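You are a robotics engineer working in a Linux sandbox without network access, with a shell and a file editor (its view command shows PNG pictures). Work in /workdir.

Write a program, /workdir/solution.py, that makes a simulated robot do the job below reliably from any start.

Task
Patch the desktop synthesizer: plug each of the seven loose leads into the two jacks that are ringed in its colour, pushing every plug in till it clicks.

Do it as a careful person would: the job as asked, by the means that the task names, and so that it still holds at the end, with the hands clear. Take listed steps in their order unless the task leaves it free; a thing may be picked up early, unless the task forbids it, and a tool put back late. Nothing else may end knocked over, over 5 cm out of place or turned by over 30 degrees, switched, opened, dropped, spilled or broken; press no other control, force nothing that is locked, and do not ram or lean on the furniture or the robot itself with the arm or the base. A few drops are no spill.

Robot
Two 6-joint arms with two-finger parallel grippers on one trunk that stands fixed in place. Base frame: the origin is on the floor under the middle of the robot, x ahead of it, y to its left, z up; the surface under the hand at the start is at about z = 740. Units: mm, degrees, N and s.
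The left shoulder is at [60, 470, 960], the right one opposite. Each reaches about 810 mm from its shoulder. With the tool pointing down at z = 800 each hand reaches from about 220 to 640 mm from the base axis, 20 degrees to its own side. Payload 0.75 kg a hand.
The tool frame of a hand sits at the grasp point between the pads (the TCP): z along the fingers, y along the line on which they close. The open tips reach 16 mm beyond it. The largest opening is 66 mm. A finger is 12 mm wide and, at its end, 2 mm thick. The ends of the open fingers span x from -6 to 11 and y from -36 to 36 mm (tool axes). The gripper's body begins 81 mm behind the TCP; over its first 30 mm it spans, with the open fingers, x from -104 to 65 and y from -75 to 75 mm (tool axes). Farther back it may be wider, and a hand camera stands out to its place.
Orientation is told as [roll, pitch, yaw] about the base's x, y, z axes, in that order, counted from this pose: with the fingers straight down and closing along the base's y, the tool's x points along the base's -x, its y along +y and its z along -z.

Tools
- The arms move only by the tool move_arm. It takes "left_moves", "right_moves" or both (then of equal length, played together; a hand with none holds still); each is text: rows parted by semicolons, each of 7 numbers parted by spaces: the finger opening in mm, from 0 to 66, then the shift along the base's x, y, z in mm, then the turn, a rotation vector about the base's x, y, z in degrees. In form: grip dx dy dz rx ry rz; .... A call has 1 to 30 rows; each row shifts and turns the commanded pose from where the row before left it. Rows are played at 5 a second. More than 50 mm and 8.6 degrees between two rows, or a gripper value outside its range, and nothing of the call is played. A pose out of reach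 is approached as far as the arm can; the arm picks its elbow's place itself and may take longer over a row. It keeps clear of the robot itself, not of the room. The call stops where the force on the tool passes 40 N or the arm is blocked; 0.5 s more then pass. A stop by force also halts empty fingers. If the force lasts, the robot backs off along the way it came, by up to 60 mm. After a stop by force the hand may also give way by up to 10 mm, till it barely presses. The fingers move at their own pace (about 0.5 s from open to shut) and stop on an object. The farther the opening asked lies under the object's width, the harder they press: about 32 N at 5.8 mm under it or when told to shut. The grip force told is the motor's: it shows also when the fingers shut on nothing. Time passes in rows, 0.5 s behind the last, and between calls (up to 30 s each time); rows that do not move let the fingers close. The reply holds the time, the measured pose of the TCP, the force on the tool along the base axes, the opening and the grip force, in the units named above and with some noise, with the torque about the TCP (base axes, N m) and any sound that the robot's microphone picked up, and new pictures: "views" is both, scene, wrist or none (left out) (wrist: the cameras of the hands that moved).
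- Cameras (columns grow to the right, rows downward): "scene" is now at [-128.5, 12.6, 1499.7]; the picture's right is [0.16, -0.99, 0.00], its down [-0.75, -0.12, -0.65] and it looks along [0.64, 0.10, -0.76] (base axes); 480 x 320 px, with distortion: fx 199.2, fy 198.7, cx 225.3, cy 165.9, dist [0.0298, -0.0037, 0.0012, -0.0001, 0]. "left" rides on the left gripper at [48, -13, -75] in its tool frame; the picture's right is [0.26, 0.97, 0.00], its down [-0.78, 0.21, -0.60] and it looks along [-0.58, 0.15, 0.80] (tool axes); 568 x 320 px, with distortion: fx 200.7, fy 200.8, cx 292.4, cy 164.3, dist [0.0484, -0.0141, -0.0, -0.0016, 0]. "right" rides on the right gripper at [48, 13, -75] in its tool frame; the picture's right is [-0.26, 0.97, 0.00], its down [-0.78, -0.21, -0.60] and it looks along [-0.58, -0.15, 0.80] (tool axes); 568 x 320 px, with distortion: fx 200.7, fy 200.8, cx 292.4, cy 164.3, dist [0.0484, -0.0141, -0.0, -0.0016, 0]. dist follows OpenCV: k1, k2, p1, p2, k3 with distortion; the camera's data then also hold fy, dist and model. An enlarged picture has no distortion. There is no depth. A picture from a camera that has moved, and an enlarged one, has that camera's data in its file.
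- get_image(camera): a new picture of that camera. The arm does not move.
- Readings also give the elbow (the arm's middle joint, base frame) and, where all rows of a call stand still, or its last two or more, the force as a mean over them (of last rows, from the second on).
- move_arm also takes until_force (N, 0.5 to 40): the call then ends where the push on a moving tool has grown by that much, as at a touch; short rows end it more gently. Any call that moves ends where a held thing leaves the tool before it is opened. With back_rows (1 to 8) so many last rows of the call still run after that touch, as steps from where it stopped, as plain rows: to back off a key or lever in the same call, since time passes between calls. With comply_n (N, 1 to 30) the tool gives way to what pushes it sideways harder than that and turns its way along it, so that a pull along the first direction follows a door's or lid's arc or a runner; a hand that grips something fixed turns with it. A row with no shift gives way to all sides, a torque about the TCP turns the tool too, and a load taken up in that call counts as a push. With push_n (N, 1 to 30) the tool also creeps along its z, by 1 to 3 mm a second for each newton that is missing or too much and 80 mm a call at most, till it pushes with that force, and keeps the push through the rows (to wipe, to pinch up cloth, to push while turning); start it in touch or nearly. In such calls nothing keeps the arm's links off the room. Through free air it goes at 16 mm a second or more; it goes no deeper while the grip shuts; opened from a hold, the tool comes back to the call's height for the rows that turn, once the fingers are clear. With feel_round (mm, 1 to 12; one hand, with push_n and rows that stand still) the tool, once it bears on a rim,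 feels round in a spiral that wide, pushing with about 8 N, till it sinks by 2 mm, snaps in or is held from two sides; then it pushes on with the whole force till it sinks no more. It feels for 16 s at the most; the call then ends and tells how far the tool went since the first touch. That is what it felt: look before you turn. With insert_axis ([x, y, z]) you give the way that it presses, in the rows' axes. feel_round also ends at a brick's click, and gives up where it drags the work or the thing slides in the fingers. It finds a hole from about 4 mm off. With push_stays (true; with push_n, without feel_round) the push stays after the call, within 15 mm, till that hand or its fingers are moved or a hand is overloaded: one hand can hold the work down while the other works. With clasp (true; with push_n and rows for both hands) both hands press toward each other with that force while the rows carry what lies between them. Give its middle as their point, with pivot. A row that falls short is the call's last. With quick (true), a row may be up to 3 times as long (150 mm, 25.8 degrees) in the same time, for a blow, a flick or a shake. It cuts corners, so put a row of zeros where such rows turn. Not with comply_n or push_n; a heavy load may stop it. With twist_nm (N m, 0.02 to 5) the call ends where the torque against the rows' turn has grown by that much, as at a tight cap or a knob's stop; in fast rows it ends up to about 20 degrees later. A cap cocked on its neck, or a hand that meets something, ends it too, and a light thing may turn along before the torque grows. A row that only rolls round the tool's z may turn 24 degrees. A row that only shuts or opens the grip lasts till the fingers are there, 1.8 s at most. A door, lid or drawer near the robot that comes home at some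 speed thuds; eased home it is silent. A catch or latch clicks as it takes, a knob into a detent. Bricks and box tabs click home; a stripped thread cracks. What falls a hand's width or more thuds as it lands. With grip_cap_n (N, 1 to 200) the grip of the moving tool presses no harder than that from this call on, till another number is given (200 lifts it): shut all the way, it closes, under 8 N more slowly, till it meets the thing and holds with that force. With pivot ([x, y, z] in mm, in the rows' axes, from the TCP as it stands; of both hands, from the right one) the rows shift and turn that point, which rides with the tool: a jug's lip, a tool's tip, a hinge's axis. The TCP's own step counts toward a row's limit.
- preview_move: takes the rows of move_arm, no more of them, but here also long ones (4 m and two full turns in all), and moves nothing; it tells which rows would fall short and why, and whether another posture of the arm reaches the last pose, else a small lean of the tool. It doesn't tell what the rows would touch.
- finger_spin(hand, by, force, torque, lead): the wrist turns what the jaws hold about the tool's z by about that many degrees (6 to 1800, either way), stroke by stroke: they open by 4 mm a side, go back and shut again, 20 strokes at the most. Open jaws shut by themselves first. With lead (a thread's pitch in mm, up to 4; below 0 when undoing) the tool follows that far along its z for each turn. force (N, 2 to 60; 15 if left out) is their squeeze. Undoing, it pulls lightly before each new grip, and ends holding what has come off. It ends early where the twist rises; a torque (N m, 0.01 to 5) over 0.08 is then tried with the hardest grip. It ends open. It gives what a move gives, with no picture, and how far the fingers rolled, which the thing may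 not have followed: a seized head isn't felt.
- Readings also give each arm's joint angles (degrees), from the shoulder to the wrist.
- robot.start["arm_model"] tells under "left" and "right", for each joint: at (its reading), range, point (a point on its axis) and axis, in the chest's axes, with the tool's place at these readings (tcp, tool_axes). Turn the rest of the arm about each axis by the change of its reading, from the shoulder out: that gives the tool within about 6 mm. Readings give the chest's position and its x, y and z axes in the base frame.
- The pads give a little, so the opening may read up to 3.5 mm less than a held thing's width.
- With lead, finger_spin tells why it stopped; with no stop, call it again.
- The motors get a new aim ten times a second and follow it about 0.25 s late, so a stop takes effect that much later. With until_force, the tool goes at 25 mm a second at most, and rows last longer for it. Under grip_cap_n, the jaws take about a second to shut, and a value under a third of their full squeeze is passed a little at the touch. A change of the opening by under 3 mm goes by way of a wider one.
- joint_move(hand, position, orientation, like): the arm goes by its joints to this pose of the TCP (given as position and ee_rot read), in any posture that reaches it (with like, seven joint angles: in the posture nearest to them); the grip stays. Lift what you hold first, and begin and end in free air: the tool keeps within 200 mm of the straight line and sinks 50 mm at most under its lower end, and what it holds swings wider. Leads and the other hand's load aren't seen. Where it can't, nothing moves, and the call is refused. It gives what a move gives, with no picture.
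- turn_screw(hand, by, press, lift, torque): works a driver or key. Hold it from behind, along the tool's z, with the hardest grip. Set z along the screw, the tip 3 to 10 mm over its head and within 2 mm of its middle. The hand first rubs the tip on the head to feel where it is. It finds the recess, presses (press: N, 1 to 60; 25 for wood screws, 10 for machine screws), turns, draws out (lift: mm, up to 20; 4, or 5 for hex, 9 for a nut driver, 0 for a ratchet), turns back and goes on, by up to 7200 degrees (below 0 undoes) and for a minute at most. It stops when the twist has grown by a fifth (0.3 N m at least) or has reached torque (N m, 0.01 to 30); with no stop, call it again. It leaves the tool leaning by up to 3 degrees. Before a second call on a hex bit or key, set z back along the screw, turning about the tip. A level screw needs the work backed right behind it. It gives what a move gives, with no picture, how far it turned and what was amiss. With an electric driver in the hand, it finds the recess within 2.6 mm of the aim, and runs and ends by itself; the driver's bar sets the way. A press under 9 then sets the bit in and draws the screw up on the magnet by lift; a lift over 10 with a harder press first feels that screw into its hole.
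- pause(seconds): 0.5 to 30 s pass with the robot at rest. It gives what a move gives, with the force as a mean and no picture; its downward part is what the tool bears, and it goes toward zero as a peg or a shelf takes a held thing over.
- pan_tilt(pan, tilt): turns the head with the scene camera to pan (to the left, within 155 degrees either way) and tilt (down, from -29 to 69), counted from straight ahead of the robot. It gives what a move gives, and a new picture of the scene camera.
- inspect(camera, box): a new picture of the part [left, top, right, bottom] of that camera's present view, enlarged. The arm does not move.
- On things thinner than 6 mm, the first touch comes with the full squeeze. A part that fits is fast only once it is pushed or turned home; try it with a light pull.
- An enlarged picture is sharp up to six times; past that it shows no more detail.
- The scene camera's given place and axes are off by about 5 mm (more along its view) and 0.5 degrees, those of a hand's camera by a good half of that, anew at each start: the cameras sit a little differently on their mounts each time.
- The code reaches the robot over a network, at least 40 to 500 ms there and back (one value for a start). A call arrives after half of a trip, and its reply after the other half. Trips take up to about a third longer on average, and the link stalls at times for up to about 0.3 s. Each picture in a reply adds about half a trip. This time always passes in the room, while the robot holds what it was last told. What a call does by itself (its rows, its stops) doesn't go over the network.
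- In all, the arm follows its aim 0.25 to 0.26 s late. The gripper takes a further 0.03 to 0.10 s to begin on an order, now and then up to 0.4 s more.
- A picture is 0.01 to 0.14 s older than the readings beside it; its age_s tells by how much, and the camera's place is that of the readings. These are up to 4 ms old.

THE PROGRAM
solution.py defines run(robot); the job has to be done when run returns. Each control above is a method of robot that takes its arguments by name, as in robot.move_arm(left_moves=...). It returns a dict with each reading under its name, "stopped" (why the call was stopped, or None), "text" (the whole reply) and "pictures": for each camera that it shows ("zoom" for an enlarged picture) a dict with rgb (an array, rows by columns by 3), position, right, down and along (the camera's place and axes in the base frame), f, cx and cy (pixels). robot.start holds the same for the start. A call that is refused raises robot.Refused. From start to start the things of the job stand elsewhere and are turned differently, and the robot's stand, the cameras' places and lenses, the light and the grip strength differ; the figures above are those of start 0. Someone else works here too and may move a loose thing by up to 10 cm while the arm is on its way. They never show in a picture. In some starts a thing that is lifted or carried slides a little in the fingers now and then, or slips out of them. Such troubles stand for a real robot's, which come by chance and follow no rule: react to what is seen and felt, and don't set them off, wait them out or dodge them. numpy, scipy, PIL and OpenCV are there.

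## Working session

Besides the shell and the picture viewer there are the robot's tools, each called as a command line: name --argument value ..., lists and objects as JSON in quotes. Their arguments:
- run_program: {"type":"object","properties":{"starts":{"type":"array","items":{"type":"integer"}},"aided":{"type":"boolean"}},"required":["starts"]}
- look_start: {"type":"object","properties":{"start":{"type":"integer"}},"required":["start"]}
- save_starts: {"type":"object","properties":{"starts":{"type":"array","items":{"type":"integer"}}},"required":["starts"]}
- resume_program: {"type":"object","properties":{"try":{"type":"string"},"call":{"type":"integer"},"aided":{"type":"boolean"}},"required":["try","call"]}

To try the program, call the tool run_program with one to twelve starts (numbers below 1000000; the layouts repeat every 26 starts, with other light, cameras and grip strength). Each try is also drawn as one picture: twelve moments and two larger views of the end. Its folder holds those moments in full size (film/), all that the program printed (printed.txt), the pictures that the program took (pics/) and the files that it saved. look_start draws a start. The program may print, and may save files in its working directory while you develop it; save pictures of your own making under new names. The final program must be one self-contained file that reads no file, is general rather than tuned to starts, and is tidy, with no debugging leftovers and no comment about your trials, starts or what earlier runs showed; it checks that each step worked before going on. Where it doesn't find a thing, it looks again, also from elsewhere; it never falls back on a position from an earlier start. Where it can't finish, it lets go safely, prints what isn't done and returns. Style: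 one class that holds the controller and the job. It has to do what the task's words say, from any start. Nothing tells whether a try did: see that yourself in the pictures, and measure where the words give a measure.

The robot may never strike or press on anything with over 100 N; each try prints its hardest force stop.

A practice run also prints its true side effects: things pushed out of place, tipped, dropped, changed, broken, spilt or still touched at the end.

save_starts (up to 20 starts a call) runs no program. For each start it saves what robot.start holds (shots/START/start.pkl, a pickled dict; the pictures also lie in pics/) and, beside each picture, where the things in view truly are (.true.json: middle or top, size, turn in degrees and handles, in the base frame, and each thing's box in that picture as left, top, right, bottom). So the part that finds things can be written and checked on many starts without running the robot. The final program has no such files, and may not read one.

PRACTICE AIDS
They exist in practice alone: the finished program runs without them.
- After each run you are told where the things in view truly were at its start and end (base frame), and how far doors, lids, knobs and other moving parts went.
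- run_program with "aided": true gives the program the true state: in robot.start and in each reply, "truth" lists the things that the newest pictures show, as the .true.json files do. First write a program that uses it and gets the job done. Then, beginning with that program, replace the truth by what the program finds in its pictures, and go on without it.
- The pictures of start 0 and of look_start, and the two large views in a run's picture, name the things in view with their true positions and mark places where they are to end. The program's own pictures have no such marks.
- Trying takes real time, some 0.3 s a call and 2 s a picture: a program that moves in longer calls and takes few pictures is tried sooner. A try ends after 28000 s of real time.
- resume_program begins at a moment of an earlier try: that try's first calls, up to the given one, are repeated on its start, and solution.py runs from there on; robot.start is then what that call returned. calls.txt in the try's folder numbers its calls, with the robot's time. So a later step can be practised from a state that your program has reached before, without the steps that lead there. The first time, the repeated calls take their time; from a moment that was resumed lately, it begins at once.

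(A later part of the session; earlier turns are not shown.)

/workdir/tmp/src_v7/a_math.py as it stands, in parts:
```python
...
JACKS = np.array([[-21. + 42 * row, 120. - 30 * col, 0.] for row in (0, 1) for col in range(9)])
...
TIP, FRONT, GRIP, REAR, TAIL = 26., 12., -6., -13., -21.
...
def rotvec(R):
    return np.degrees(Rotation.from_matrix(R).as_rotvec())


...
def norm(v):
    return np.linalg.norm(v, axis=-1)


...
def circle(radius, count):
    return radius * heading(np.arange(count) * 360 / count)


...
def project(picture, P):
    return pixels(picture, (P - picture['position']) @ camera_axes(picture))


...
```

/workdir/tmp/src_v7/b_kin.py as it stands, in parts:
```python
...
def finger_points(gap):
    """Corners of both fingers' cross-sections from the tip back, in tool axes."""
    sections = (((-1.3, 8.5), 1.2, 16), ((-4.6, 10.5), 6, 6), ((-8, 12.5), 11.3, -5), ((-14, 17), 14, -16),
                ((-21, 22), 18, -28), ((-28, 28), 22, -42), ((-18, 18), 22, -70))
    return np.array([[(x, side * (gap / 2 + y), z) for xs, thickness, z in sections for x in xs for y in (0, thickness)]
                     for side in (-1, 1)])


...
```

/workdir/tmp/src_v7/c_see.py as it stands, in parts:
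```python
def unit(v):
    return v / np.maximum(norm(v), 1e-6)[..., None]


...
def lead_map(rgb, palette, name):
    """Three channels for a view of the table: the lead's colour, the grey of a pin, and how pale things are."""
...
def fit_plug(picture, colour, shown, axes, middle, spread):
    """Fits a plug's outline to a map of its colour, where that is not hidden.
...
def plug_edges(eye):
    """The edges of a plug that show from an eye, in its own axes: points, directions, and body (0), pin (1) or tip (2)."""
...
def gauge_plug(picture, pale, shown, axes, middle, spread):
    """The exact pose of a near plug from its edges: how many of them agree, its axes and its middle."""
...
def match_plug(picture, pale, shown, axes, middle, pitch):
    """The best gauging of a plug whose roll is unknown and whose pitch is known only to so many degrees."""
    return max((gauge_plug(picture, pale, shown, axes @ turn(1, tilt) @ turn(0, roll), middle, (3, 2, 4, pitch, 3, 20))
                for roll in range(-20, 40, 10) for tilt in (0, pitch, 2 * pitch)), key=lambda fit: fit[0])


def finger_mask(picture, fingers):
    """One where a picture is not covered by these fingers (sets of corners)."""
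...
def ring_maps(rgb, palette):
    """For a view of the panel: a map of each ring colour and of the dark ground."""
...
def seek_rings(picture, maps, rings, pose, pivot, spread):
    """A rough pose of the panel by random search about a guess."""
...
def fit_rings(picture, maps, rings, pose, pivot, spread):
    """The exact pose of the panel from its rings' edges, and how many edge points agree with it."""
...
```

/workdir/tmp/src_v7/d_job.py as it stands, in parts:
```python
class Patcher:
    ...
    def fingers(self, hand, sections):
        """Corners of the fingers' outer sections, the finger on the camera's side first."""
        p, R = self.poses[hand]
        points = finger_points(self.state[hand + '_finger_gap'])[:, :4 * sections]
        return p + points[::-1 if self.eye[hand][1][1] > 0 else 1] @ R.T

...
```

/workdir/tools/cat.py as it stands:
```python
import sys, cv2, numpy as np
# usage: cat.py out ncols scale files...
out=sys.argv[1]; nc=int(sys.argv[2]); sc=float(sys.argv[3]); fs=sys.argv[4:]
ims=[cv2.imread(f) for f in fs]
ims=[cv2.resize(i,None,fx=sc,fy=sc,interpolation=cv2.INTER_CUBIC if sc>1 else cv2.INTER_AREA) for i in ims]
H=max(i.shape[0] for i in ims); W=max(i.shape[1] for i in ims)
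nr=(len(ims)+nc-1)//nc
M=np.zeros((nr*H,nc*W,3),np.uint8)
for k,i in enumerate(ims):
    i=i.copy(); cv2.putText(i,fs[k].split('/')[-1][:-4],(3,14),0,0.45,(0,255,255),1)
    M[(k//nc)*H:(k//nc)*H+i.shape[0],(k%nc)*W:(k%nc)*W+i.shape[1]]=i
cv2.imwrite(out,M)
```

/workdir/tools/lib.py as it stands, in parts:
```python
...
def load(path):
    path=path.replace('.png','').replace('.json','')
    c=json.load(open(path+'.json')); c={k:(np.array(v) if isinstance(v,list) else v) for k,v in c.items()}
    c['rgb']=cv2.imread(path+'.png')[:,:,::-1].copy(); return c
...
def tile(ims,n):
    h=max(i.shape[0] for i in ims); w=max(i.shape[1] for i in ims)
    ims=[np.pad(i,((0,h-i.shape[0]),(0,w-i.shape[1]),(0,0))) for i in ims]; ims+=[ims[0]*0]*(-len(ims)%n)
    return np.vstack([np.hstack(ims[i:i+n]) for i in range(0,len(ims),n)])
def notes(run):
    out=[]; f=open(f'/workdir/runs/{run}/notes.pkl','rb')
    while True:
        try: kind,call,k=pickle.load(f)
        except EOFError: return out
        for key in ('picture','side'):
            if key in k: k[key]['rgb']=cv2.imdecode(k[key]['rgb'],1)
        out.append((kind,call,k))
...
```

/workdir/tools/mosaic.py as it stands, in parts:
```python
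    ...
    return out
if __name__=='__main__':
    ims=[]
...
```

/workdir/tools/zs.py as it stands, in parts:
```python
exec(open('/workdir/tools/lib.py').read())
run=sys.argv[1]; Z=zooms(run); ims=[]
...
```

View /workdir/tmp/a.png

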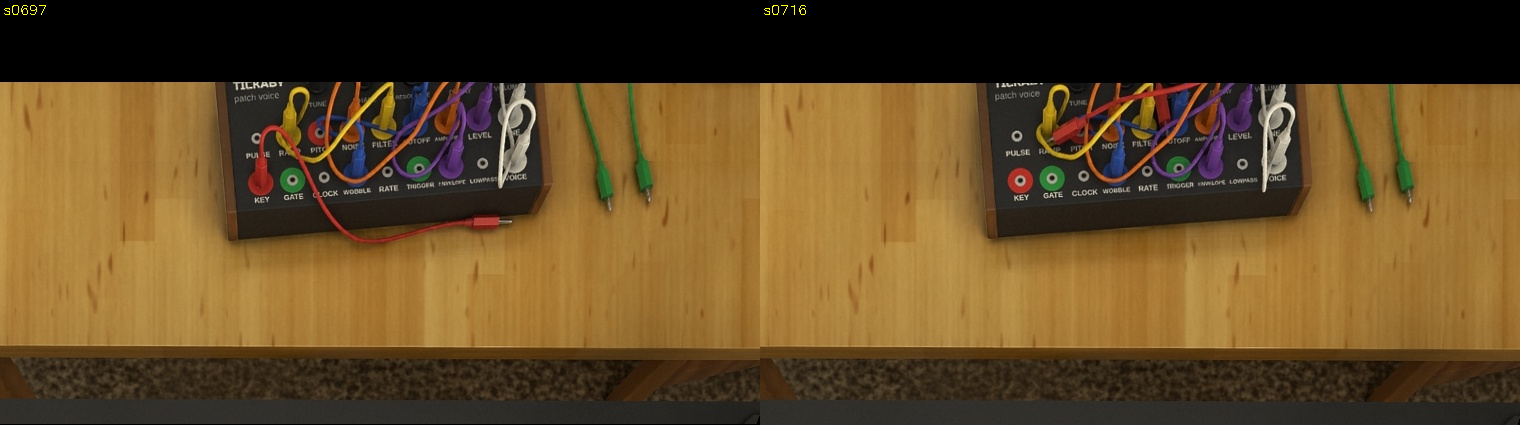

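```bash
cd /workdir && grep -l "left the tool" runs/*/out.txt runs/*/printed.txt 2>/dev/null | head; echo; awk '$1>=16 && $1<=26' runs/036_start90/out.txt | cut -c1-230; echo; awk '$1>=45 && $1<=52' runs/036_start90/out.txt | cut -c1-200; echo;  awk '$1>=714 && $1<=722' runs/036_start90/out.txt | cut -c1-200; echo; awk '$1>=498 && $1<=510' runs/036_start90/out.txt | cut -c1-200; echo; awk '$1>=602 && $1<=606' runs/036_start90/out.txt | cut -c1-200
```

```text
runs/036_start85/out.txt
runs/036_start85/printed.txt

  16   seen blue [(0.84, array([255., -22., 745.]), 80), (0.82, array([294., -27., 745.]), 80)]
  16  PLAN 2.58 right (294,-27)@80 [ 15. 180.   0.   0.] jack 14 via (308,-252)@-84 [ 15. 180.   0.   0.] HANG | pick 0.1 travel 1.1 lay 0.0 turn 0.0 bare 0.1 move 1.3 pass 1.7 seat 0.2
  18     miss [ 1.3 -0.8 -1.2] [ 59.1  32.5  92.3   7.9  41.4 153.6] [-5.2, -8.0, 2.2]
  20    spot [298.7 -40.3 738.8] 86.12 pitch -19.73 agree 0.87 mount [ 2.3 -1.3  1.2]
  21     miss [-0.3 -0.3 -1.5] [ 58.1  35.2  98.4  10.1  32.9 150.1] [0.6, 2.0, 3.1]
  23    spot [292.  -35.2 733.3] 87.72 pitch -3.4 agree 0.91 mount [ 2.3 -1.3  1.2]
  23    exact [ 0.6 -0.6  4.1] pitch 7.36 count 74
  23    offset [-1.4 -8.2 -7.8]
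  24     miss [ 6.9  3.1 13.2] [ 58.2  36.6  98.9  12.4  30.2 146. ] [-2.7, -7.9, 22.1]
  24 TEXT time: 29.0 | left_position: [358.9, 469.6, 1033.8] | left_ee_rot: [-0.1, -8.8, 0.3] | left_ft_force: [2.8, -0.8, 0.7] | left_wrist_torque: [0.03, 0.0, 0.09] | left_finger_gap: 65.9 | left_grip_force: 0.2 | left_joint ang
  25     miss [ -9.8  -5.7 -16.9] [ 58.7   4.6 111.1  12.   28.9 146.1] [0.6, 2.9, -3.1]
  26 == blue t=34.1 real=65 seated=[]

  45   peek laid
  45    LAID [279.1  26.2 746.6] 95.53
  46     miss [-0.7  0.   0.2] [ 42.4  23.4 124.7  -0.   32.  -53.6] [-2.1, 0.6, 7.4]
  47     miss [-0.3  0.1  3.9] [ 42.4  23.6 124.7   0.   31.7 -53.2] [-6.2, -5.5, 20.8]
  49     miss [8.3 6.6 7.5] [ 56.8  40.3 100.2 -25.7  72.6 -23.8] [1.4, -0.1, 15.9]
  49 TEXT time: 77.6 | left_position: [358.2, 470.1, 1034.2] | left_ee_rot: [-0.1, -8.9, 0.3] | left_ft_force: [1.0, -0.4, -0.1] | left_wrist_torque: [-0.01, 0.0, 0.04] | left_finger_gap: 65.9 | left_
  51     miss [-7.4 -2.9 -8.4] [ 59.5   1.1 109.4 -25.2  72.8 -23.2] [1.1, 0.3, -2.7]
  52 == blue t=83.1 real=180 seated=[]

 714   peek laid
 714    LAID [281.9  24.2 752.6] 95.68
 715     miss [-0.9 -0.9 -1.7] [ 42.2  22.3 124.2   0.1  33.8 -53.6] [0.2, 2.1, 3.3]
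 716     miss [-0.2 -0.2 -1.7] [ 42.2  23.2 124.    0.1  33.  -53.5] [-5.2, -4.2, 3.1]
 717     miss [-1.1 -1.3 -1.2] [ 42.2  24.  123.9  -0.   32.7 -53.3] [-1.4, 0.7, 3.5]
 718     miss [-0.9 -1.3  3.6] [ 42.1  24.  124.   -0.   32.5 -53.5] [-2.9, -1.8, 23.2]
 720     miss [8.2 8.3 7.6] [ 56.7  40.7  99.5 -25.8  73.1 -24.2] [2.5, 1.0, 16.3]
 720 TEXT time: 1130.9 | left_position: [358.4, 469.7, 1034.3] | left_ee_rot: [0.0, -8.9, 0.3] | left_ft_force: [1.3, 0.5, 0.3] | left_wrist_torque: [0.02, -0.02, 0.04] | left_finger_gap: 16.7 | left_
 722     miss [-6.6 -6.3 -7.5] [ 59.4   1.2 109.2 -25.9  73.2 -23.3] [1.8, 1.9, -2.3]

 498    spot [ 346.5 -332.3  755.7] -64.07 pitch -4.06 agree 0.9 mount [ 2.8 -1.3  0.1]
 498    exact [-0.3  0.1  0.4] pitch -1.84 count 84
 498    offset [15.5 -5.2 10.9]
 499     miss [-0.8 -0.5  1. ] [ 49.1  33.4 117.5 -41.2  59.4 -29.9] [-7.8, -3.7, 10.0]
 500    gap 10.6
 501    held [-2.4 -0.  -0.2] pitch -2.03 count 65 needed 36 angle 52.04 
 502     miss [ 0.1  0.1 -1. ] [  25.9   10.1  134.9  105.4   29.3 -132.6] [1.1, -0.3, 2.6]
 503    panel right [ 8.9  1.5 -2.7] [0.4 5.1 2.9] count 0
 504     miss [-5.7 -1.2 -5.6] [ 49.2  29.1 118.4 -39.4  62.6 -32.4] [-3.7, -3.2, 3.6]
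 505     miss [-4.6 -4.1 -4.3] [ 49.2  33.6 117.6 -40.7  60.2 -29.6] [-5.2, -3.5, 10.0]
 506     miss [-3.8 -3.5  0.6] [ 49.2  33.6 117.5 -40.9  60.1 -29.4] [-7.7, -5.9, 9.7]
 507     miss [-3.  -3.3  5.5] [ 49.5  34.1 117.1 -41.2  60.9 -29.2] [-11.0, -3.9, 31.8]
 509     miss [-5.6 -2.7 -1.8] [ 52.9  -8.9 124.5 -42.4  61.8 -27.7] [-0.8, 0.4, -4.3]
 510 == white t=774.8 real=2309 seated=[3, 6, 10, 12, 13, 14, 15, 16]

 602     miss [-1.8 -0.  -0.5] [-19.9  14.8 140.1  48.8  21.8 116.4] [0.2, -2.1, 3.0]
 604    spot [ 359.4 -498.5  740.5] -177.39 pitch 5.51 agree 0.94 mount [ 2.8 -1.3 -0. ]
 604    exact [-1.6  1.7  4. ] pitch 1.56 count 70
 604    offset [-2.7 15.8 -0.5]
 605    STOP stopped in row 4 (right hand): the force on the tool passed its limit at 48 N (the reading
 605     miss [-3.9 -1.2  5.5] [-17.   17.9 141.2  59.9  18.8 107.9] [-4.8, 1.8, 6.6]
 606    gap 9.4
```

```bash
cd /workdir && awk '$1>=726 && $1<=742' runs/036_start88/out.txt | grep -v " miss " | cut -c1-200; ls runs/036_start88/v073*; python3 tools/cat.py tmp/a.png 3 0.9 runs/036_start90/v0503.jpg $(ls runs/036_start88/v073[3-9].jpg | tail -1) runs/036_start90/v0023.jpg
```

```text
 726    spot [ 343.5 -146.6  746.9] -86.68 pitch -2.65 agree 0.73 mount [-3.1  4.1  4.7]
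 726    exact [-2.4 -1.   5.7] pitch 2.91 count 67
 728    gap 9.2
 729    held [ 1.7 -0.1  0.3] pitch 1.77 count 59 needed 36 angle 48.23 
 731    panel right [2.  5.2 1.5] [-0.8 -2.4  5.3] count 51
 731    tip [-61.1 -27.5  41.8] slant 3.05
 731    azimuth 25.0 oblique -27.92 glide [-0.8 -0.4  1. ]
 735    panel right [-0.5  7.6  4.5] [-0.6 -2.9  4.6] count 39
 742 == white t=1088.9 real=3540 seated=[3, 6, 10, 12, 13, 14, 15, 16, 17]
runs/036_start88/v0731.jpg
runs/036_start88/v0735.jpg
```

View /workdir/tmp/a.png

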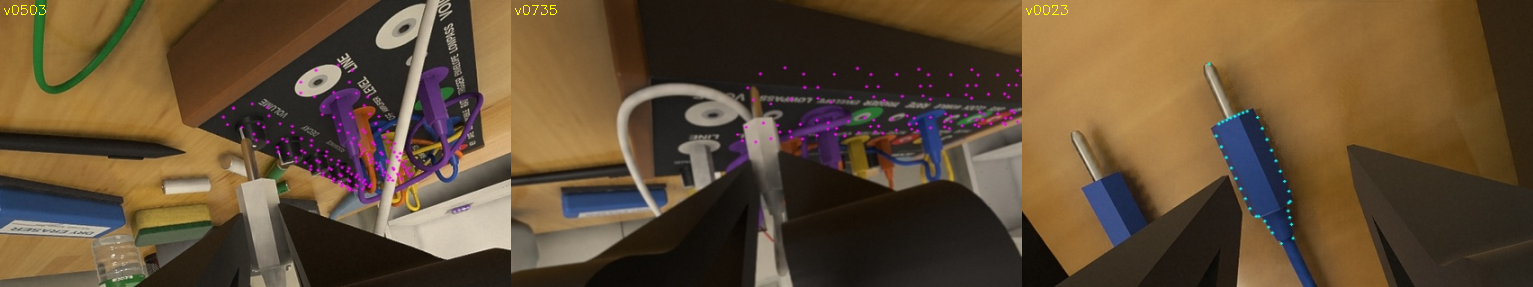

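```bash
cd /workdir && cat tools/lib.py; nproc; cat > tools/t_panel.py <<'EOF'
import sys, glob, pickle, time
exec(open('/workdir/tools/lib.py').read())
from multiprocessing import Pool
def notes(d):
    f = open(d + '/notes.pkl', 'rb')
    while True:
        try: yield pickle.load(f)
        except EOFError: return
def one(a):
    d, call, k = a
    pic = dict(k['picture']); pic['rgb'] = cv2.imdecode(pic['rgb'], 1)
    maps = ring_maps(pic['rgb'], k['palette']); panel0 = k['panel']; pivot = panel0[1] + JACKS[k['jack']] @ panel0[0].T
    out = []
    for spread in ((10., 2.5), (15., 3.5), (22., 5.)):
        sp = np.repeat(spread, 3)
        p = seek_rings(pic, maps, k['rings'], panel0, pivot, sp)
        p, c = fit_rings(pic, maps, k['rings'], p, pivot, np.repeat((10., 2.5), 3))
        out.append((c, p[1] + JACKS[k['jack']] @ p[0].T - pivot, rotvec(p[0] @ panel0[0].T)))
    return d, call, k['jack'], out
if __name__ == '__main__':
    jobs = [(d, call, k) for d in sorted(glob.glob('runs/036_*')) for kind, call, k in notes(d) if kind == 'panel' and k['spread'][0] >= 10]
    t = time.time()
    with Pool(4) as P: res = P.map(one, jobs)
    print(len(jobs), time.time() - t)
    np.set_printoptions(precision=0, suppress=True, linewidth=200)
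    for d, call, jack, out in res:
        cs = [o[0] for o in out]
        if min(cs) < 100 or max(cs) > 1.3 * min(cs): print(d[5:], call, jack, *[f'{c} {s} {r} |' for c, s, r in out])
    S = np.array([np.r_[max(out, key=lambda o: o[0])[1:]] for *_, out in res]); np.set_printoptions(precision=1)
    print('rms', np.sqrt((S ** 2).mean(0)), 'max', abs(S).max(0))
EOF
OMP_NUM_THREADS=1 python3 tools/t_panel.py
```

```text
import sys,pickle,glob,time,json
for f in ('a_math','b_kin','c_see'): exec(open(f'/workdir/src/{f}.py').read())
np.set_printoptions(precision=2,suppress=True,linewidth=200)
def load(path):
    path=path.replace('.png','').replace('.json','')
    c=json.load(open(path+'.json')); c={k:(np.array(v) if isinstance(v,list) else v) for k,v in c.items()}
    c['rgb']=cv2.imread(path+'.png')[:,:,::-1].copy(); return c
def pose_of(r,h): return np.array(r[h+'_position'],float), Rotation.from_euler('xyz',r[h+'_ee_rot'],degrees=True).as_matrix()@TOOL_DOWN
def tile(ims,n):
    h=max(i.shape[0] for i in ims); w=max(i.shape[1] for i in ims)
    ims=[np.pad(i,((0,h-i.shape[0]),(0,w-i.shape[1]),(0,0))) for i in ims]; ims+=[ims[0]*0]*(-len(ims)%n)
    return np.vstack([np.hstack(ims[i:i+n]) for i in range(0,len(ims),n)])
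def notes(run):
    out=[]; f=open(f'/workdir/runs/{run}/notes.pkl','rb')
    while True:
        try: kind,call,k=pickle.load(f)
        except EOFError: return out
        for key in ('picture','side'):
            if key in k: k[key]['rgb']=cv2.imdecode(k[key]['rgb'],1)
        out.append((kind,call,k))
def zooms(run):
    calls=[int(l.split()[0]) for l in open(f'/workdir/runs/{run}/calls.txt') if l.strip().endswith('inspect')]
    return dict(zip(calls,sorted(glob.glob(f'/workdir/runs/{run}/pics/*_zoom.png'),key=lambda f:int(f.split('/')[-1].split('_')[0]))))
2
137 23.149929523468018
036_start85 879 5 97 [-6.  2.  8.] [-2.  1.  4.] | 100 [-7.  2.  9.] [-2.  1.  4.] | 165 [ 1. -3. -1.] [-5. -0.  4.] |
036_start88 731 8 52 [ 6.  6. -1.] [-0. -2.  6.] | 289 [ 25. -23.   0.] [-3.  0. -5.] | 287 [ 25. -23.   0.] [-3.  0. -5.] |
036_start90 503 17 56 [16. 12. -6.] [ 0. -1.  4.] | 217 [-24.  22. -11.] [ 0. -1.  7.] | 216 [-24.  22. -11.] [ 0. -1.  7.] |
rms [9.3 8.9 5.6 2.7 2.  3.5] max [25.4 29.3 15.7  5.7  4.6  7.5]
```

```bash
cd /workdir && cat > tools/t_slip.py <<'EOF'
exec(open('/workdir/tools/lib.py').read())
ims=[]
for run,calls in [a.split(':') for a in sys.argv[1:]]:
    calls=[int(c) for c in calls.split(',')]
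    for kind,call,k in notes(run):
        if kind=='held' and call in calls:
            pic=k['picture']; p,R=k['pose']; held=k['held']; middle=p+R@held[1]
            im=cv2.resize(pic['rgb'][:,:,::-1],None,fx=3,fy=3,interpolation=cv2.INTER_CUBIC)
            if k['facets'] is not None:
                ax=R@k['facets']
                for u,v in project(pic, middle+plug_edges((pic['position']-middle)@ax)[0][::2]@ax.T): cv2.circle(im,(int(3*u+1),int(3*v+1)),1,(255,255,0),-1)
            u,v=project(pic,middle+8*(R@held[0])[:,0]); s=int(3*22*pic['f']/norm(middle-pic['position']))
            im=cv2.resize(cv2.getRectSubPix(im,(2*s,2*s),(3*u,3*v)),(300,300),interpolation=cv2.INTER_AREA)
            cv2.putText(im,f'{run[-2:]}:{call}',(3,14),0,0.5,(0,255,255)); ims.append(im)
cv2.imwrite('/workdir/tmp/a.png',tile(ims,5))
EOF
grep -n " held" runs/036_start88/out.txt | awk '$2>=236 && $2<=300' | cut -c1-120; grep " held" runs/036_start84/out.txt | awk '$1>=265 && $1<=300' | cut -c1-120; grep " held" runs/036_start85/out.txt | awk '($1>=270 && $1<=325) || ($1>=540 && $1<=552)' | cut -c1-120; python3 tools/t_slip.py 036_start88:242,248,258 036_start84:273,279,289 036_start85:276,282,292,549
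```

```text
228: 242    held [-1.6 -0.  -0.4] pitch -0.99 count 59 needed 36 angle 50.99 
238: 248    held [ 0.7  0.  -2.5] pitch -9.59 count 37 needed 36 angle 60.63 SLIP
252: 258    held [ 0.5 -0.3 -2.5] pitch 2.23 count 41 needed 53 angle 58.39 
266: 268    held [ 0.5 -0.3 -2.5] pitch 2.96 count 36 needed 49 angle 57.66 
280: 278    held [ 0.4 -0.3 -2.2] pitch 1.92 count 40 needed 50 angle 58.7 
294: 288    held [ 0.7 -0.4 -3.4] pitch 1.37 count 40 needed 49 angle 59.26 
308: 298    held [ 0.7 -0.4 -3.4] pitch 1.37 count 38 needed 47 angle 59.26 
 273    held [-3.7 -0.1  2.1] pitch 10.43 count 64 needed 36 angle 39.53 
 279    held [-3.1 -1.7  5.9] pitch 8.77 count 54 needed 48 angle 30.82 SLIP
 289    held [4.4 0.9 0.7] pitch -6.02 count 46 needed 46 angle 36.89 SLIP
 276    held [ 4.6  1.6 -1. ] pitch -1.1 count 39 needed 36 angle 51.6 
 282    held [ 0.  -1.2 -6.7] pitch 11.91 count 50 needed 36 angle 39.12 SLIP
 292    held [-0.6  0.2  1.5] pitch -1.12 count 50 needed 62 angle 40.31 
 302    held [-0.9  0.1  2.5] pitch 3.94 count 50 needed 59 angle 35.28 
 312    held [-0.6  0.2  1.9] pitch 1.84 count 47 needed 59 angle 37.36 
 322    held [-0.7  0.1  1.6] pitch 3.24 count 45 needed 58 angle 35.99 
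 543    held [-1.3 -0.1 -0.7] pitch 2.4 count 66 needed 36 angle 47.6 
 549    held [ 0.4  0.3 -2.1] pitch -2.68 count 43 needed 40 angle 50.29 SLIP
```

View /workdir/tmp/a.png

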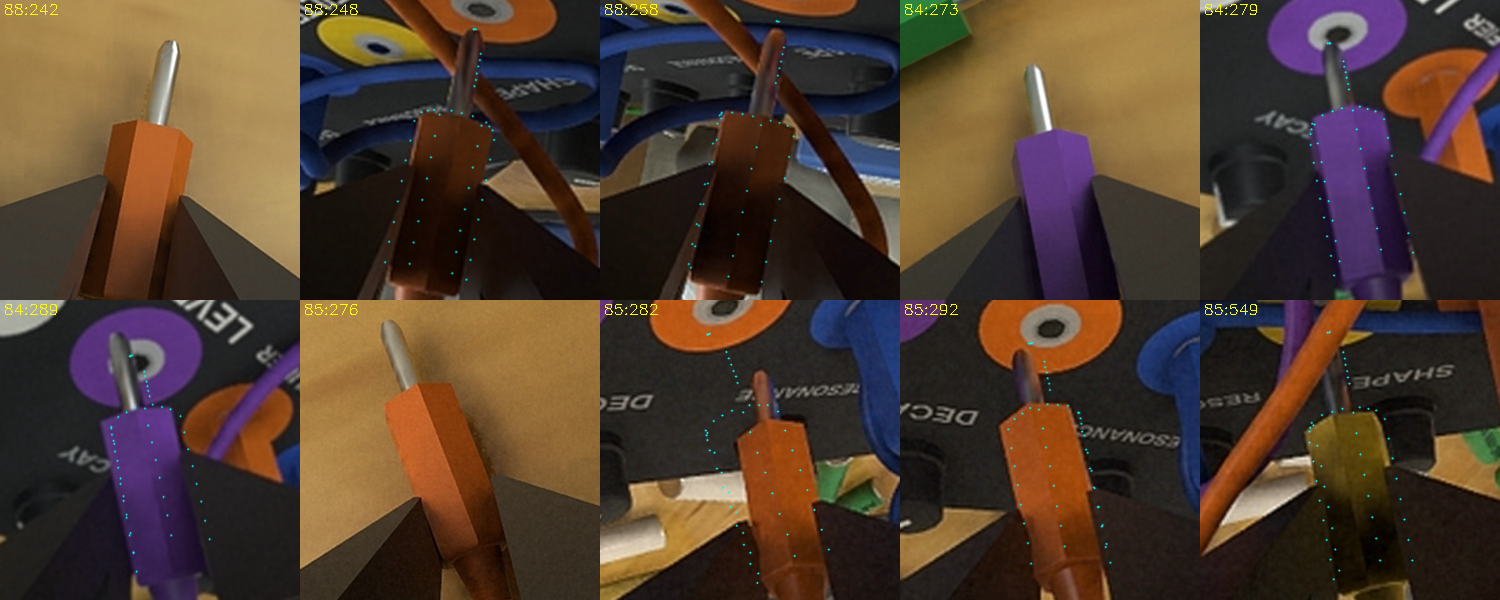

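```bash
cd /workdir && cat > tools/t_slip2.py <<'EOF'
exec(open('/workdir/tools/lib.py').read())
from multiprocessing import Pool
def one(a):
    run,call,k=a
    picture=k['picture']; p,R=k['pose']; held=k['held']; hand=k['hand']
    axes,middle=R@held[0],p+R@held[1]
    points=finger_points(k['gap'])[:,:12]; fingers=p+points[::-1 if hand=='right' else 1]@R.T
    maps,shown=lead_map(picture['rgb'],k['palettes'][0],k['name']),finger_mask(picture,fingers[:1])
    pale=0*maps[...,2]
    old=gauge_plug(picture,pale,shown,R@k['facets'],middle,(0.4,0.2,0.2,0.5,0.5,4))[0]
    _,rough,_=fit_plug(picture,maps[...,0],shown,axes,middle,(5,2,2,5,2))
    count,facets,new=match_plug(picture,pale,shown,axes,rough,4)
    sight=unit(middle-picture['position'])
    return run,call,k['name'],old,count,[norm(np.cross(sight,new+d*facets[:,0]-middle-d*axes[:,0])) for d in (0,FRONT,TIP)]
if __name__=='__main__':
    runs=[d[5:] for d in sorted(glob.glob('runs/03[3-6]_*'))]
    jobs=[(r,c,k) for r in runs if glob.glob(f'runs/{r}/notes.pkl') for kind,c,k in notes(r) if kind=='held' and k['facets'] is not None]
    print(len(jobs))
    with Pool(2) as P: res=P.map(one,jobs)
    pickle.dump(res,open('tmp/slip2.pkl','wb'))
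    for run,call,name,old,count,m in res:
        if count>36 and (m[1]>1.2 or count>old+11): print(run,call,name,round(old),round(count),np.round(m,1))
EOF
OMP_NUM_THREADS=1 timeout 550 python3 tools/t_slip2.py
```

```text
138
036_start79 340 purple 35 38 [2.2 2.2 2.3]
036_start79 414 yellow 44 40 [1.7 1.4 1.2]
036_start80 408 yellow 26 38 [1.8 1.8 1.8]
036_start82 450 white 47 50 [1.6 1.3 1. ]
036_start84 279 purple 35 54 [1.  1.6 2.3]
036_start84 289 purple 32 42 [4.2 4.8 5.6]
036_start84 305 purple 29 40 [6.7 5.9 5. ]
036_start84 416 yellow 35 42 [1.6 1.4 1.3]
036_start84 621 red 36 52 [0.3 0.2 0.1]
036_start85 127 blue 19 40 [0.3 0.4 0.7]
036_start85 282 orange 17 49 [2.8 4.8 7.2]
036_start85 549 yellow 29 42 [0.3 0.4 0.9]
036_start86 520 white 54 43 [3.3 3.  2.7]
036_start88 187 orange 45 47 [2.  1.5 1.2]
036_start88 248 orange 19 37 [0.4 0.5 0.8]
036_start88 367 orange 45 45 [1.6 1.2 1.1]
036_start90 453 yellow 49 53 [2.  1.6 1.3]
036_start90 821 green 40 42 [1.4 1.4 1.4]
```

```bash
cd /workdir && for r in 036_start80 036_start82 036_start85; do grep -B9 "fingers do not hold" runs/$r/out.txt | cut -c1-170; echo; done
```

```text
 445     miss [-1.3 -1.6 -0.8] [ 46.2  24.1 114.5  -0.2  41.6  89. ] [-4.1, -5.7, 2.1]
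 446     miss [ 0.4  0.2 -0.4] [ 46.2  28.1 114.3  -0.2  37.5  89. ] [-2.0, -3.1, 2.7]
 447     miss [0.4 0.9 0.5] [ 46.3  28.7 114.4  -0.2  36.6  89. ] [-2.6, -5.0, 5.4]
 448     miss [1.  1.4 5.2] [ 46.3  28.9 114.1  -0.2  36.8  89. ] [-10.2, -8.5, 19.3]
 450     miss [ 0.1 -0.1 -2.3] [ 26.9  39.5 106.4  44.3  59.7  37.8] [-6.8, -2.8, 2.8]
 451    spot [ 311.5 -193.8  744.2] 138.87 pitch 3.17 agree 0.4 mount [0.2 3.4 4.6]
 451    exact [ 2.  -1.8  6.1] pitch 42.67 count 33
 452     miss [-0.7  0.4 -1.6] [ 28.6  40.8 102.3  39.   64.4  36.2] [-6.0, -4.1, 4.4]
 453    gap 0.0
white lead: the fingers do not hold the plug

 212  PLAN 3.23 right (331,102)@0 [  0. 180.  12.   0.] jack 16 via (328,-296)@-96 [  0. 180.   0.   0.] HANG | pick 1.6 travel 0.1 lay 0.0 turn 0.2 bare 0.1 move 0.7 pas
 214     miss [-0.2 -0.2  0.7] [  61.1   64.5   30.7    6.1   74.3 -120.4] [-8.9, -17.0, 1.2]
 216    spot [324.4 122.7 742.8] 0.61 pitch -11.48 agree 0.87 mount [-3.  -2.8  5.2]
 217     miss [-0.9  1.6 10.4] [  64.    69.6   26.1    5.5   72.3 -117.8] [-5.3, -12.1, 4.4]
 219    spot [325.  121.7 745.4] 1.15 pitch -11.75 agree 0.86 mount [-3.  -2.8  5.3]
 219    exact [ 2.2 -0.5  2.3] pitch -2.29 count 63
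 219    offset [-4.5 19.2  2.9]
 220     miss [ 1.7 -2.7  8.3] [  64.7   70.    28.8    5.4   69.3 -117.4] [0.0, -1.7, 0.8]
 221    gap 0.0
purple lead: the fingers do not hold the plug

 701     miss [-0.4  0.3 -0.9] [ 64.9  34.5  98.7 -83.4  29.3 104.4] [-4.0, -7.2, 3.3]
 702    panel right [ 0.2 -0.7 -0.8] [-4.8 -2.2  4.1] count 158
 702    tip [-12.6  -5.8  17.7] slant 0.08
 703     miss [-0.2  0.2 -0.9] [ 63.7  40.2  95.4 -89.   28.1 109.2] [-3.3, -6.3, 4.4]
 705    pull 12 [0.4 1.8 1.7] [-1.0, 0.0, -14.2]
 706    heard pop move_arm
 706    pull 17 [ 9.4 10.7 31. ] [2.0, 1.3, -2.2]
 707     miss [-0.7 -0.2 -5. ] [ 63.8  33.2  95.4 -76.3  28.9  94.6] [3.6, 8.0, -5.9]
 708     miss [-1.   0.5 -0.5] [53.8 20.  45.6 -0.3 67.7 41.5] [-7.7, -10.8, -9.5]
red lead: the fingers do not hold the plug
--
 860    spot [ 360.  -334.3  744.5] -89.23 pitch 9.9 agree 0.91 mount [ 0.3  3.2 -1. ]
 861     miss [ 0.9 -0.4 -1.5] [ 46.5  31.  116.5 -38.3  58.5 -13.6] [-4.2, -3.1, 3.1]
 863    spot [ 360.5 -334.6  744.6] -89.42 pitch 9.22 agree 0.95 mount [ 0.3  3.2 -1.1]
 863    exact [-2.4 -1.9  5.1] pitch 14.91 count 78
 863    offset [-5.1  2.   4.8]
 864     miss [-0.7  0.1  1.9] [ 45.8  33.9 115.3 -39.5  57.2 -12.8] [-8.6, -3.3, 15.0]
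 865    gap 10.1
 866    held [-0.6 -0.2  0.8] pitch 13.38 count 70 needed 36 angle 41.52 
 867     miss [-0.1  0.8  0.1] [ 65.6  23.2 106.4 -58.2  30.6  90.4] [-3.1, -7.1, 1.7]
green lead: the fingers do not hold the plug
--
 876  PLAN 5.38 right None [ 40. 180.   0.   0.] jack None via (324,-49)@94 [ 40. 180.   0.   0.] HANG | None
 878     miss [-0.1 -0.1  0.3] [ 63.7  21.2 113.2 -70.3  49.  120.7] [-3.7, -6.2, 2.1]
 879    panel right [-6.4  1.7  8.3] [-1.9  0.8  3.7] count 106
 879    tip [-24.5   4.5  45.8] slant 2.42
 880     miss [-0.6  0.1  0.2] [ 61.7  24.9 113.5 -75.   44.9 121.4] [0.1, 1.6, 2.8]
 881    panel right [-0.2  2.1 -1.8] [-2.3  0.8  3.6] count 89
 881    tip [-15.    0.2  19.6] slant 0.37
 882     miss [-0.7  0.4 -1. ] [ 59.8  31.1 111.3 -79.7  42.9 126. ] [-4.0, -5.4, 4.8]
 883    STOP stopped in row 2 (right hand): the held thing left the tool; the commanded pose is now the
green lead: the fingers do not hold the plug
```

```bash
cd /workdir && for s in 79 80 82 84 85 86 88 90; do echo "-- $s $(grep -m1 'panel \[' runs/036_start$s/out.txt | cut -c1-50)"; awk '/== blue/{f=1} /== orange/{exit} f' runs/036_start$s/out.txt | grep "seen\|PLAN" | sed 's/array(//g; s/, 745.\])//g; s/  */ /g; s/\.\([], ]\)/\1/g' | cut -c1-130 | head -5; done; python3 tools/cat.py tmp/a.png 2 1.0 $(ls runs/036_start85/s00[2-5]*.jpg | head -2) $(ls runs/036_start88/s00[2-5]*.jpg | head -2) runs/036_start88/s0203.jpg runs/036_start88/s0383.jpg
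```

```text
-- 79    9 panel [428. -32. 783.] -1.5 {0: 'red', 1: 'gr
 24 seen blue [(0.97, [270, -50, 70), (0.97, [305, -66, 69)]
 24 PLAN 1.96 right (305,-66)@69 [ 15 180 0 12] jack 14 via (313,97)@88 [ 15 180 0 0] HANG | pick 0.3 travel 0.0 lay 0.0 turn 0.2 
 70 seen blue [(0.94, [ 285, -177, 745]), -148), (0.33, [387, -95, -150)]
 70 PLAN 2.33 right (285,-177)@-148 [ 15 180 0 0] jack 3 via (320,-179)@-92 [ 15 180 0 0] | pick 0.2 travel 0.1 lay 0.0 turn 0.0 b
-- 80    9 panel [468. -14. 783.] 1.5 {0: 'red', 1: 'gre
 24 seen blue [(1.0, [330, 62, 110), (1.0, [367, 76, 110)]
 24 PLAN 0.73 right (330,62)@110 [ 40 180 0 -12] jack 14 | pick 0.4 trail 0.0 seat [0.3 0.4]
 57 seen blue [(1.0, [389, 64, 100), (0.31, [425, -25, 130)]
 57 PLAN 8.83 left None [ 40 180 0 0] jack None via (326,-144)@-88 [ 40 180 0 0] HANG | None
 89 seen blue [(1.0, [290, 134, 90), (1.0, [ 326, -152, 745]), -90)]
-- 82    9 panel [470. -84. 783.] -6.0 {0: 'red', 1: 'gr
 26 seen blue [(0.96, [332, -49, 105), (0.95, [371, -40, 102)]
 26 PLAN 0.56 right (332,-49)@105 [ 40 180 0 -12] jack 14 | pick 0.3 trail 0.1 seat [0.2 0.3]
 58 seen blue [(1.0, [388, -36, 110), (0.32, [ 414, -139, 745]), 110)]
 58 PLAN 4.37 right (388,-36)@110 [-15 180 -12 0] jack 3 via (324,-44)@99 [-15 180 0 0] | pick 2.1 travel 0.0 lay 0.0 turn 0.0 bar
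-- 84    5 panel [ 492. -112.  783.] -1.5 {0: 'red', 1: 
 16 seen blue [(1.0, [359, -68, 90), (1.0, [399, -67, 90)]
 16 PLAN 0.59 right (359,-68)@90 [ 40 180 0 0] jack 14 | pick 0.1 trail 0.3 seat [0.2 0.3]
 44 seen blue [(1.0, [417, -63, 110), (0.34, [ 452, -187, 745]), -72)]
 44 PLAN 8.46 right None [ 40 180 0 0] jack None via (390,64)@89 [ 40 180 0 0] HANG | None
 72 seen blue [(1.0, [ 395, -215, 745]), -90), (0.7, [394, 65, 90)]
-- 85    9 panel [ 446. -116.  783.] 4.5 {0: 'red', 1: '
 26 seen blue [(1.0, [311, -48, 90), (1.0, [351, -48, 90)]
 26 PLAN 0.37 right (311,-48)@90 [ 40 180 0 0] jack 14 | pick 0.1 trail 0.1 seat [0.2 0.3]
 58 seen blue [(1.0, [373, -45, 110)]
 58 PLAN 8.08 right None [ 40 180 0 0] jack None via (332,0)@95 [ 40 180 0 0] HANG | None
 90 seen blue [(1.0, [ 364, -271, 745]), -90), (0.68, [340, -0, 80)]
-- 86    9 panel [450. -60. 783.] 9.0 {0: 'red', 1: 'gre
 24 seen blue [(0.91, [ 304, -120, 745]), 90), (0.88, [ 344, -119, 745]), 90)]
 24 PLAN 2.57 right (304,-120)@90 [ 40 180 0 0] jack 14 | pick 0.1 trail 2.2 seat [0.2 0.3]
 56 seen blue [(0.98, [ 362, -105, 745]), 130)]
 56 PLAN 4.22 right (362,-105)@130 [ 0 180 -12 -12] jack 3 via (340,-25)@98 [ 0 180 0 0] | pick 1.8 travel 0.0 lay 0.0 turn 0.0 ba
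 80 seen blue [(1.0, [333, -23, 120)]
-- 88    6 panel [438. 110. 783.] -1.5 {0: 'red', 1: 'gr
 21 seen blue [(1.0, [320, 117, 90), (1.0, [360, 121, 90)]
 21 PLAN 1.24 left (320,117)@90 [ 35 180 0 0] jack 14 | pick 0.1 trail 0.9 seat [0.2 0.3]
 54 seen blue [(1.0, [375, 120, 100), (0.31, [407, 3, -58)]
 54 PLAN 8.3 left None [ 40 180 0 0] jack None via (333,-65)@-91 [ 40 180 0 0] HANG | None
 84 seen blue [(1.0, [325, -69, -90), (1.0, [327, 225, 90)]
-- 90    5 panel [406. -16. 783.] -9.0 {0: 'red', 1: 'gr
 16 seen blue [(0.84, [255, -22, 80), (0.82, [294, -27, 80)]
 16 PLAN 2.58 right (294,-27)@80 [ 15 180 0 0] jack 14 via (308,-252)@-84 [ 15 180 0 0] HANG | pick 0.1 travel 1.1 lay 0.0 turn 0.
 29 seen blue [(1.0, [283, -42, 50), (0.94, [252, -22, 60)]
 29 PLAN 2.89 right (283,-42)@50 [ 0 180 0 -12] jack 14 via (308,-252)@-84 [ 0 180 0 0] HANG | pick 0.8 travel 0.3 lay 0.0 turn 0.
 55 seen blue [(1.0, [258, 31, 80), (0.73, [ 298, -247, 745]), -90), (0.3, [529, 374, 97)]
```

View /workdir/tmp/a.png

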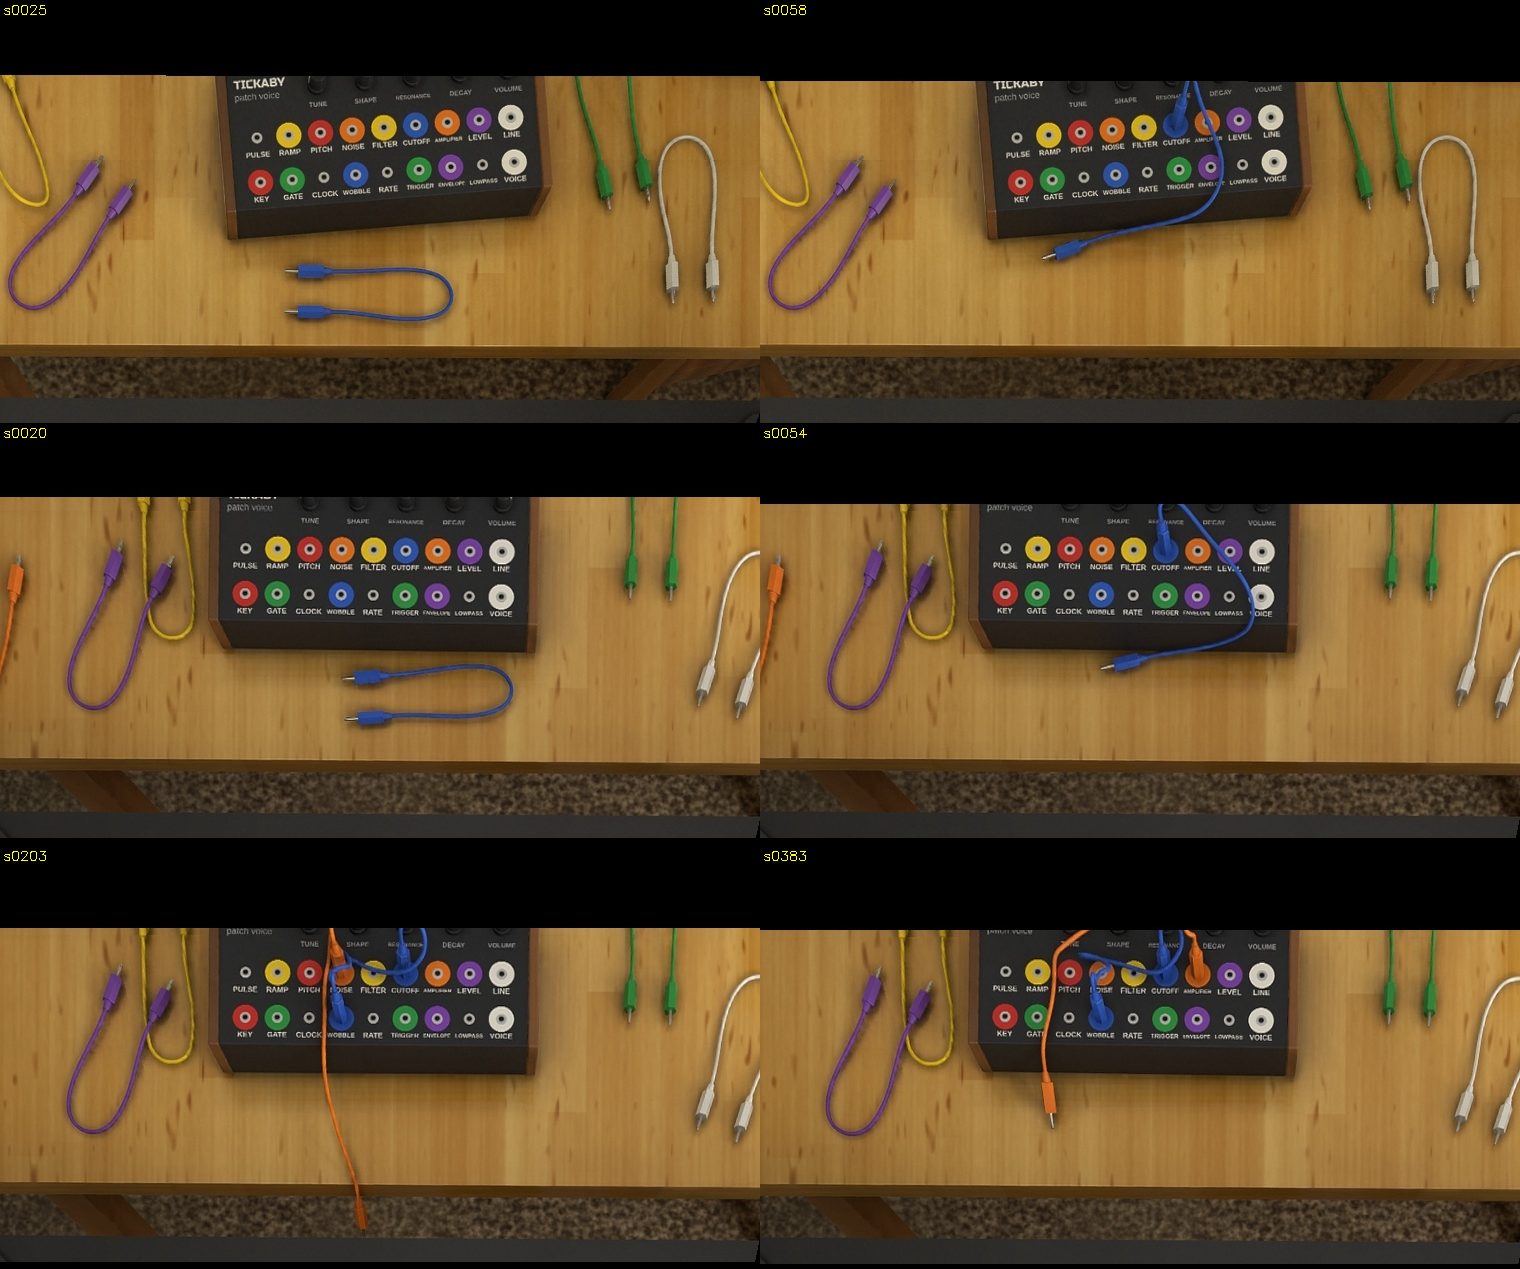

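```bash
cd /workdir && grep -h "MATE" runs/036_*/out.txt | awk '{print $NF}' | sort -n | head -8 | tr '\n' ' '; cat tools/zs.py; grep -n "16[5-9]\|17[0-3]" runs/036_start88/calls.txt | head -12; python3 tools/zs.py 036_start88 3 169 170; cp tmp/a.png tmp/b.png; ls runs/036_start88/p017* ; python3 tools/cat.py tmp/a.png 2 1.0 tmp/b.png runs/036_start88/m0170.jpg runs/036_start88/p017*
```

```text
0.07 0.53 0.59 0.59 0.59 0.59 0.6 0.61 exec(open('/workdir/tools/lib.py').read())
run=sys.argv[1]; Z=zooms(run); ims=[]
for c in sys.argv[3:]:
    im=cv2.imread(Z[int(c)]); im=cv2.resize(im,(int(im.shape[1]*320/im.shape[0]),320)); cv2.putText(im,c,(4,16),0,0.6,(0,255,255),2); ims.append(im)
cv2.imwrite('/workdir/tmp/a.png',tile(ims,int(sys.argv[2])))
119:119 166.4 s move_arm
120:120 167.6 s move_arm
121:121 167.8 s inspect
122:122 169.7 s move_arm
123:123 170.8 s move_arm
124:124 171.1 s inspect
125:125 173.5 s move_arm
165:165 230.4 s inspect
166:166 232.8 s move_arm
167:167 234.2 s move_arm
168:168 240.0 s move_arm
169:169 243.5 s move_arm
runs/036_start88/p0172.jpg
runs/036_start88/p0174.jpgTraceback (most recent call last):
  File "/workdir/tools/zs.py", line 4, in <module>
    im=cv2.imread(Z[int(c)]); im=cv2.resize(im,(int(im.shape[1]*320/im.shape[0]),320)); cv2.putText(im,c,(4,16),0,0.6,(0,255,255),2); ims.append(im)
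                  ~^^^^^^^^
KeyError: 169
```

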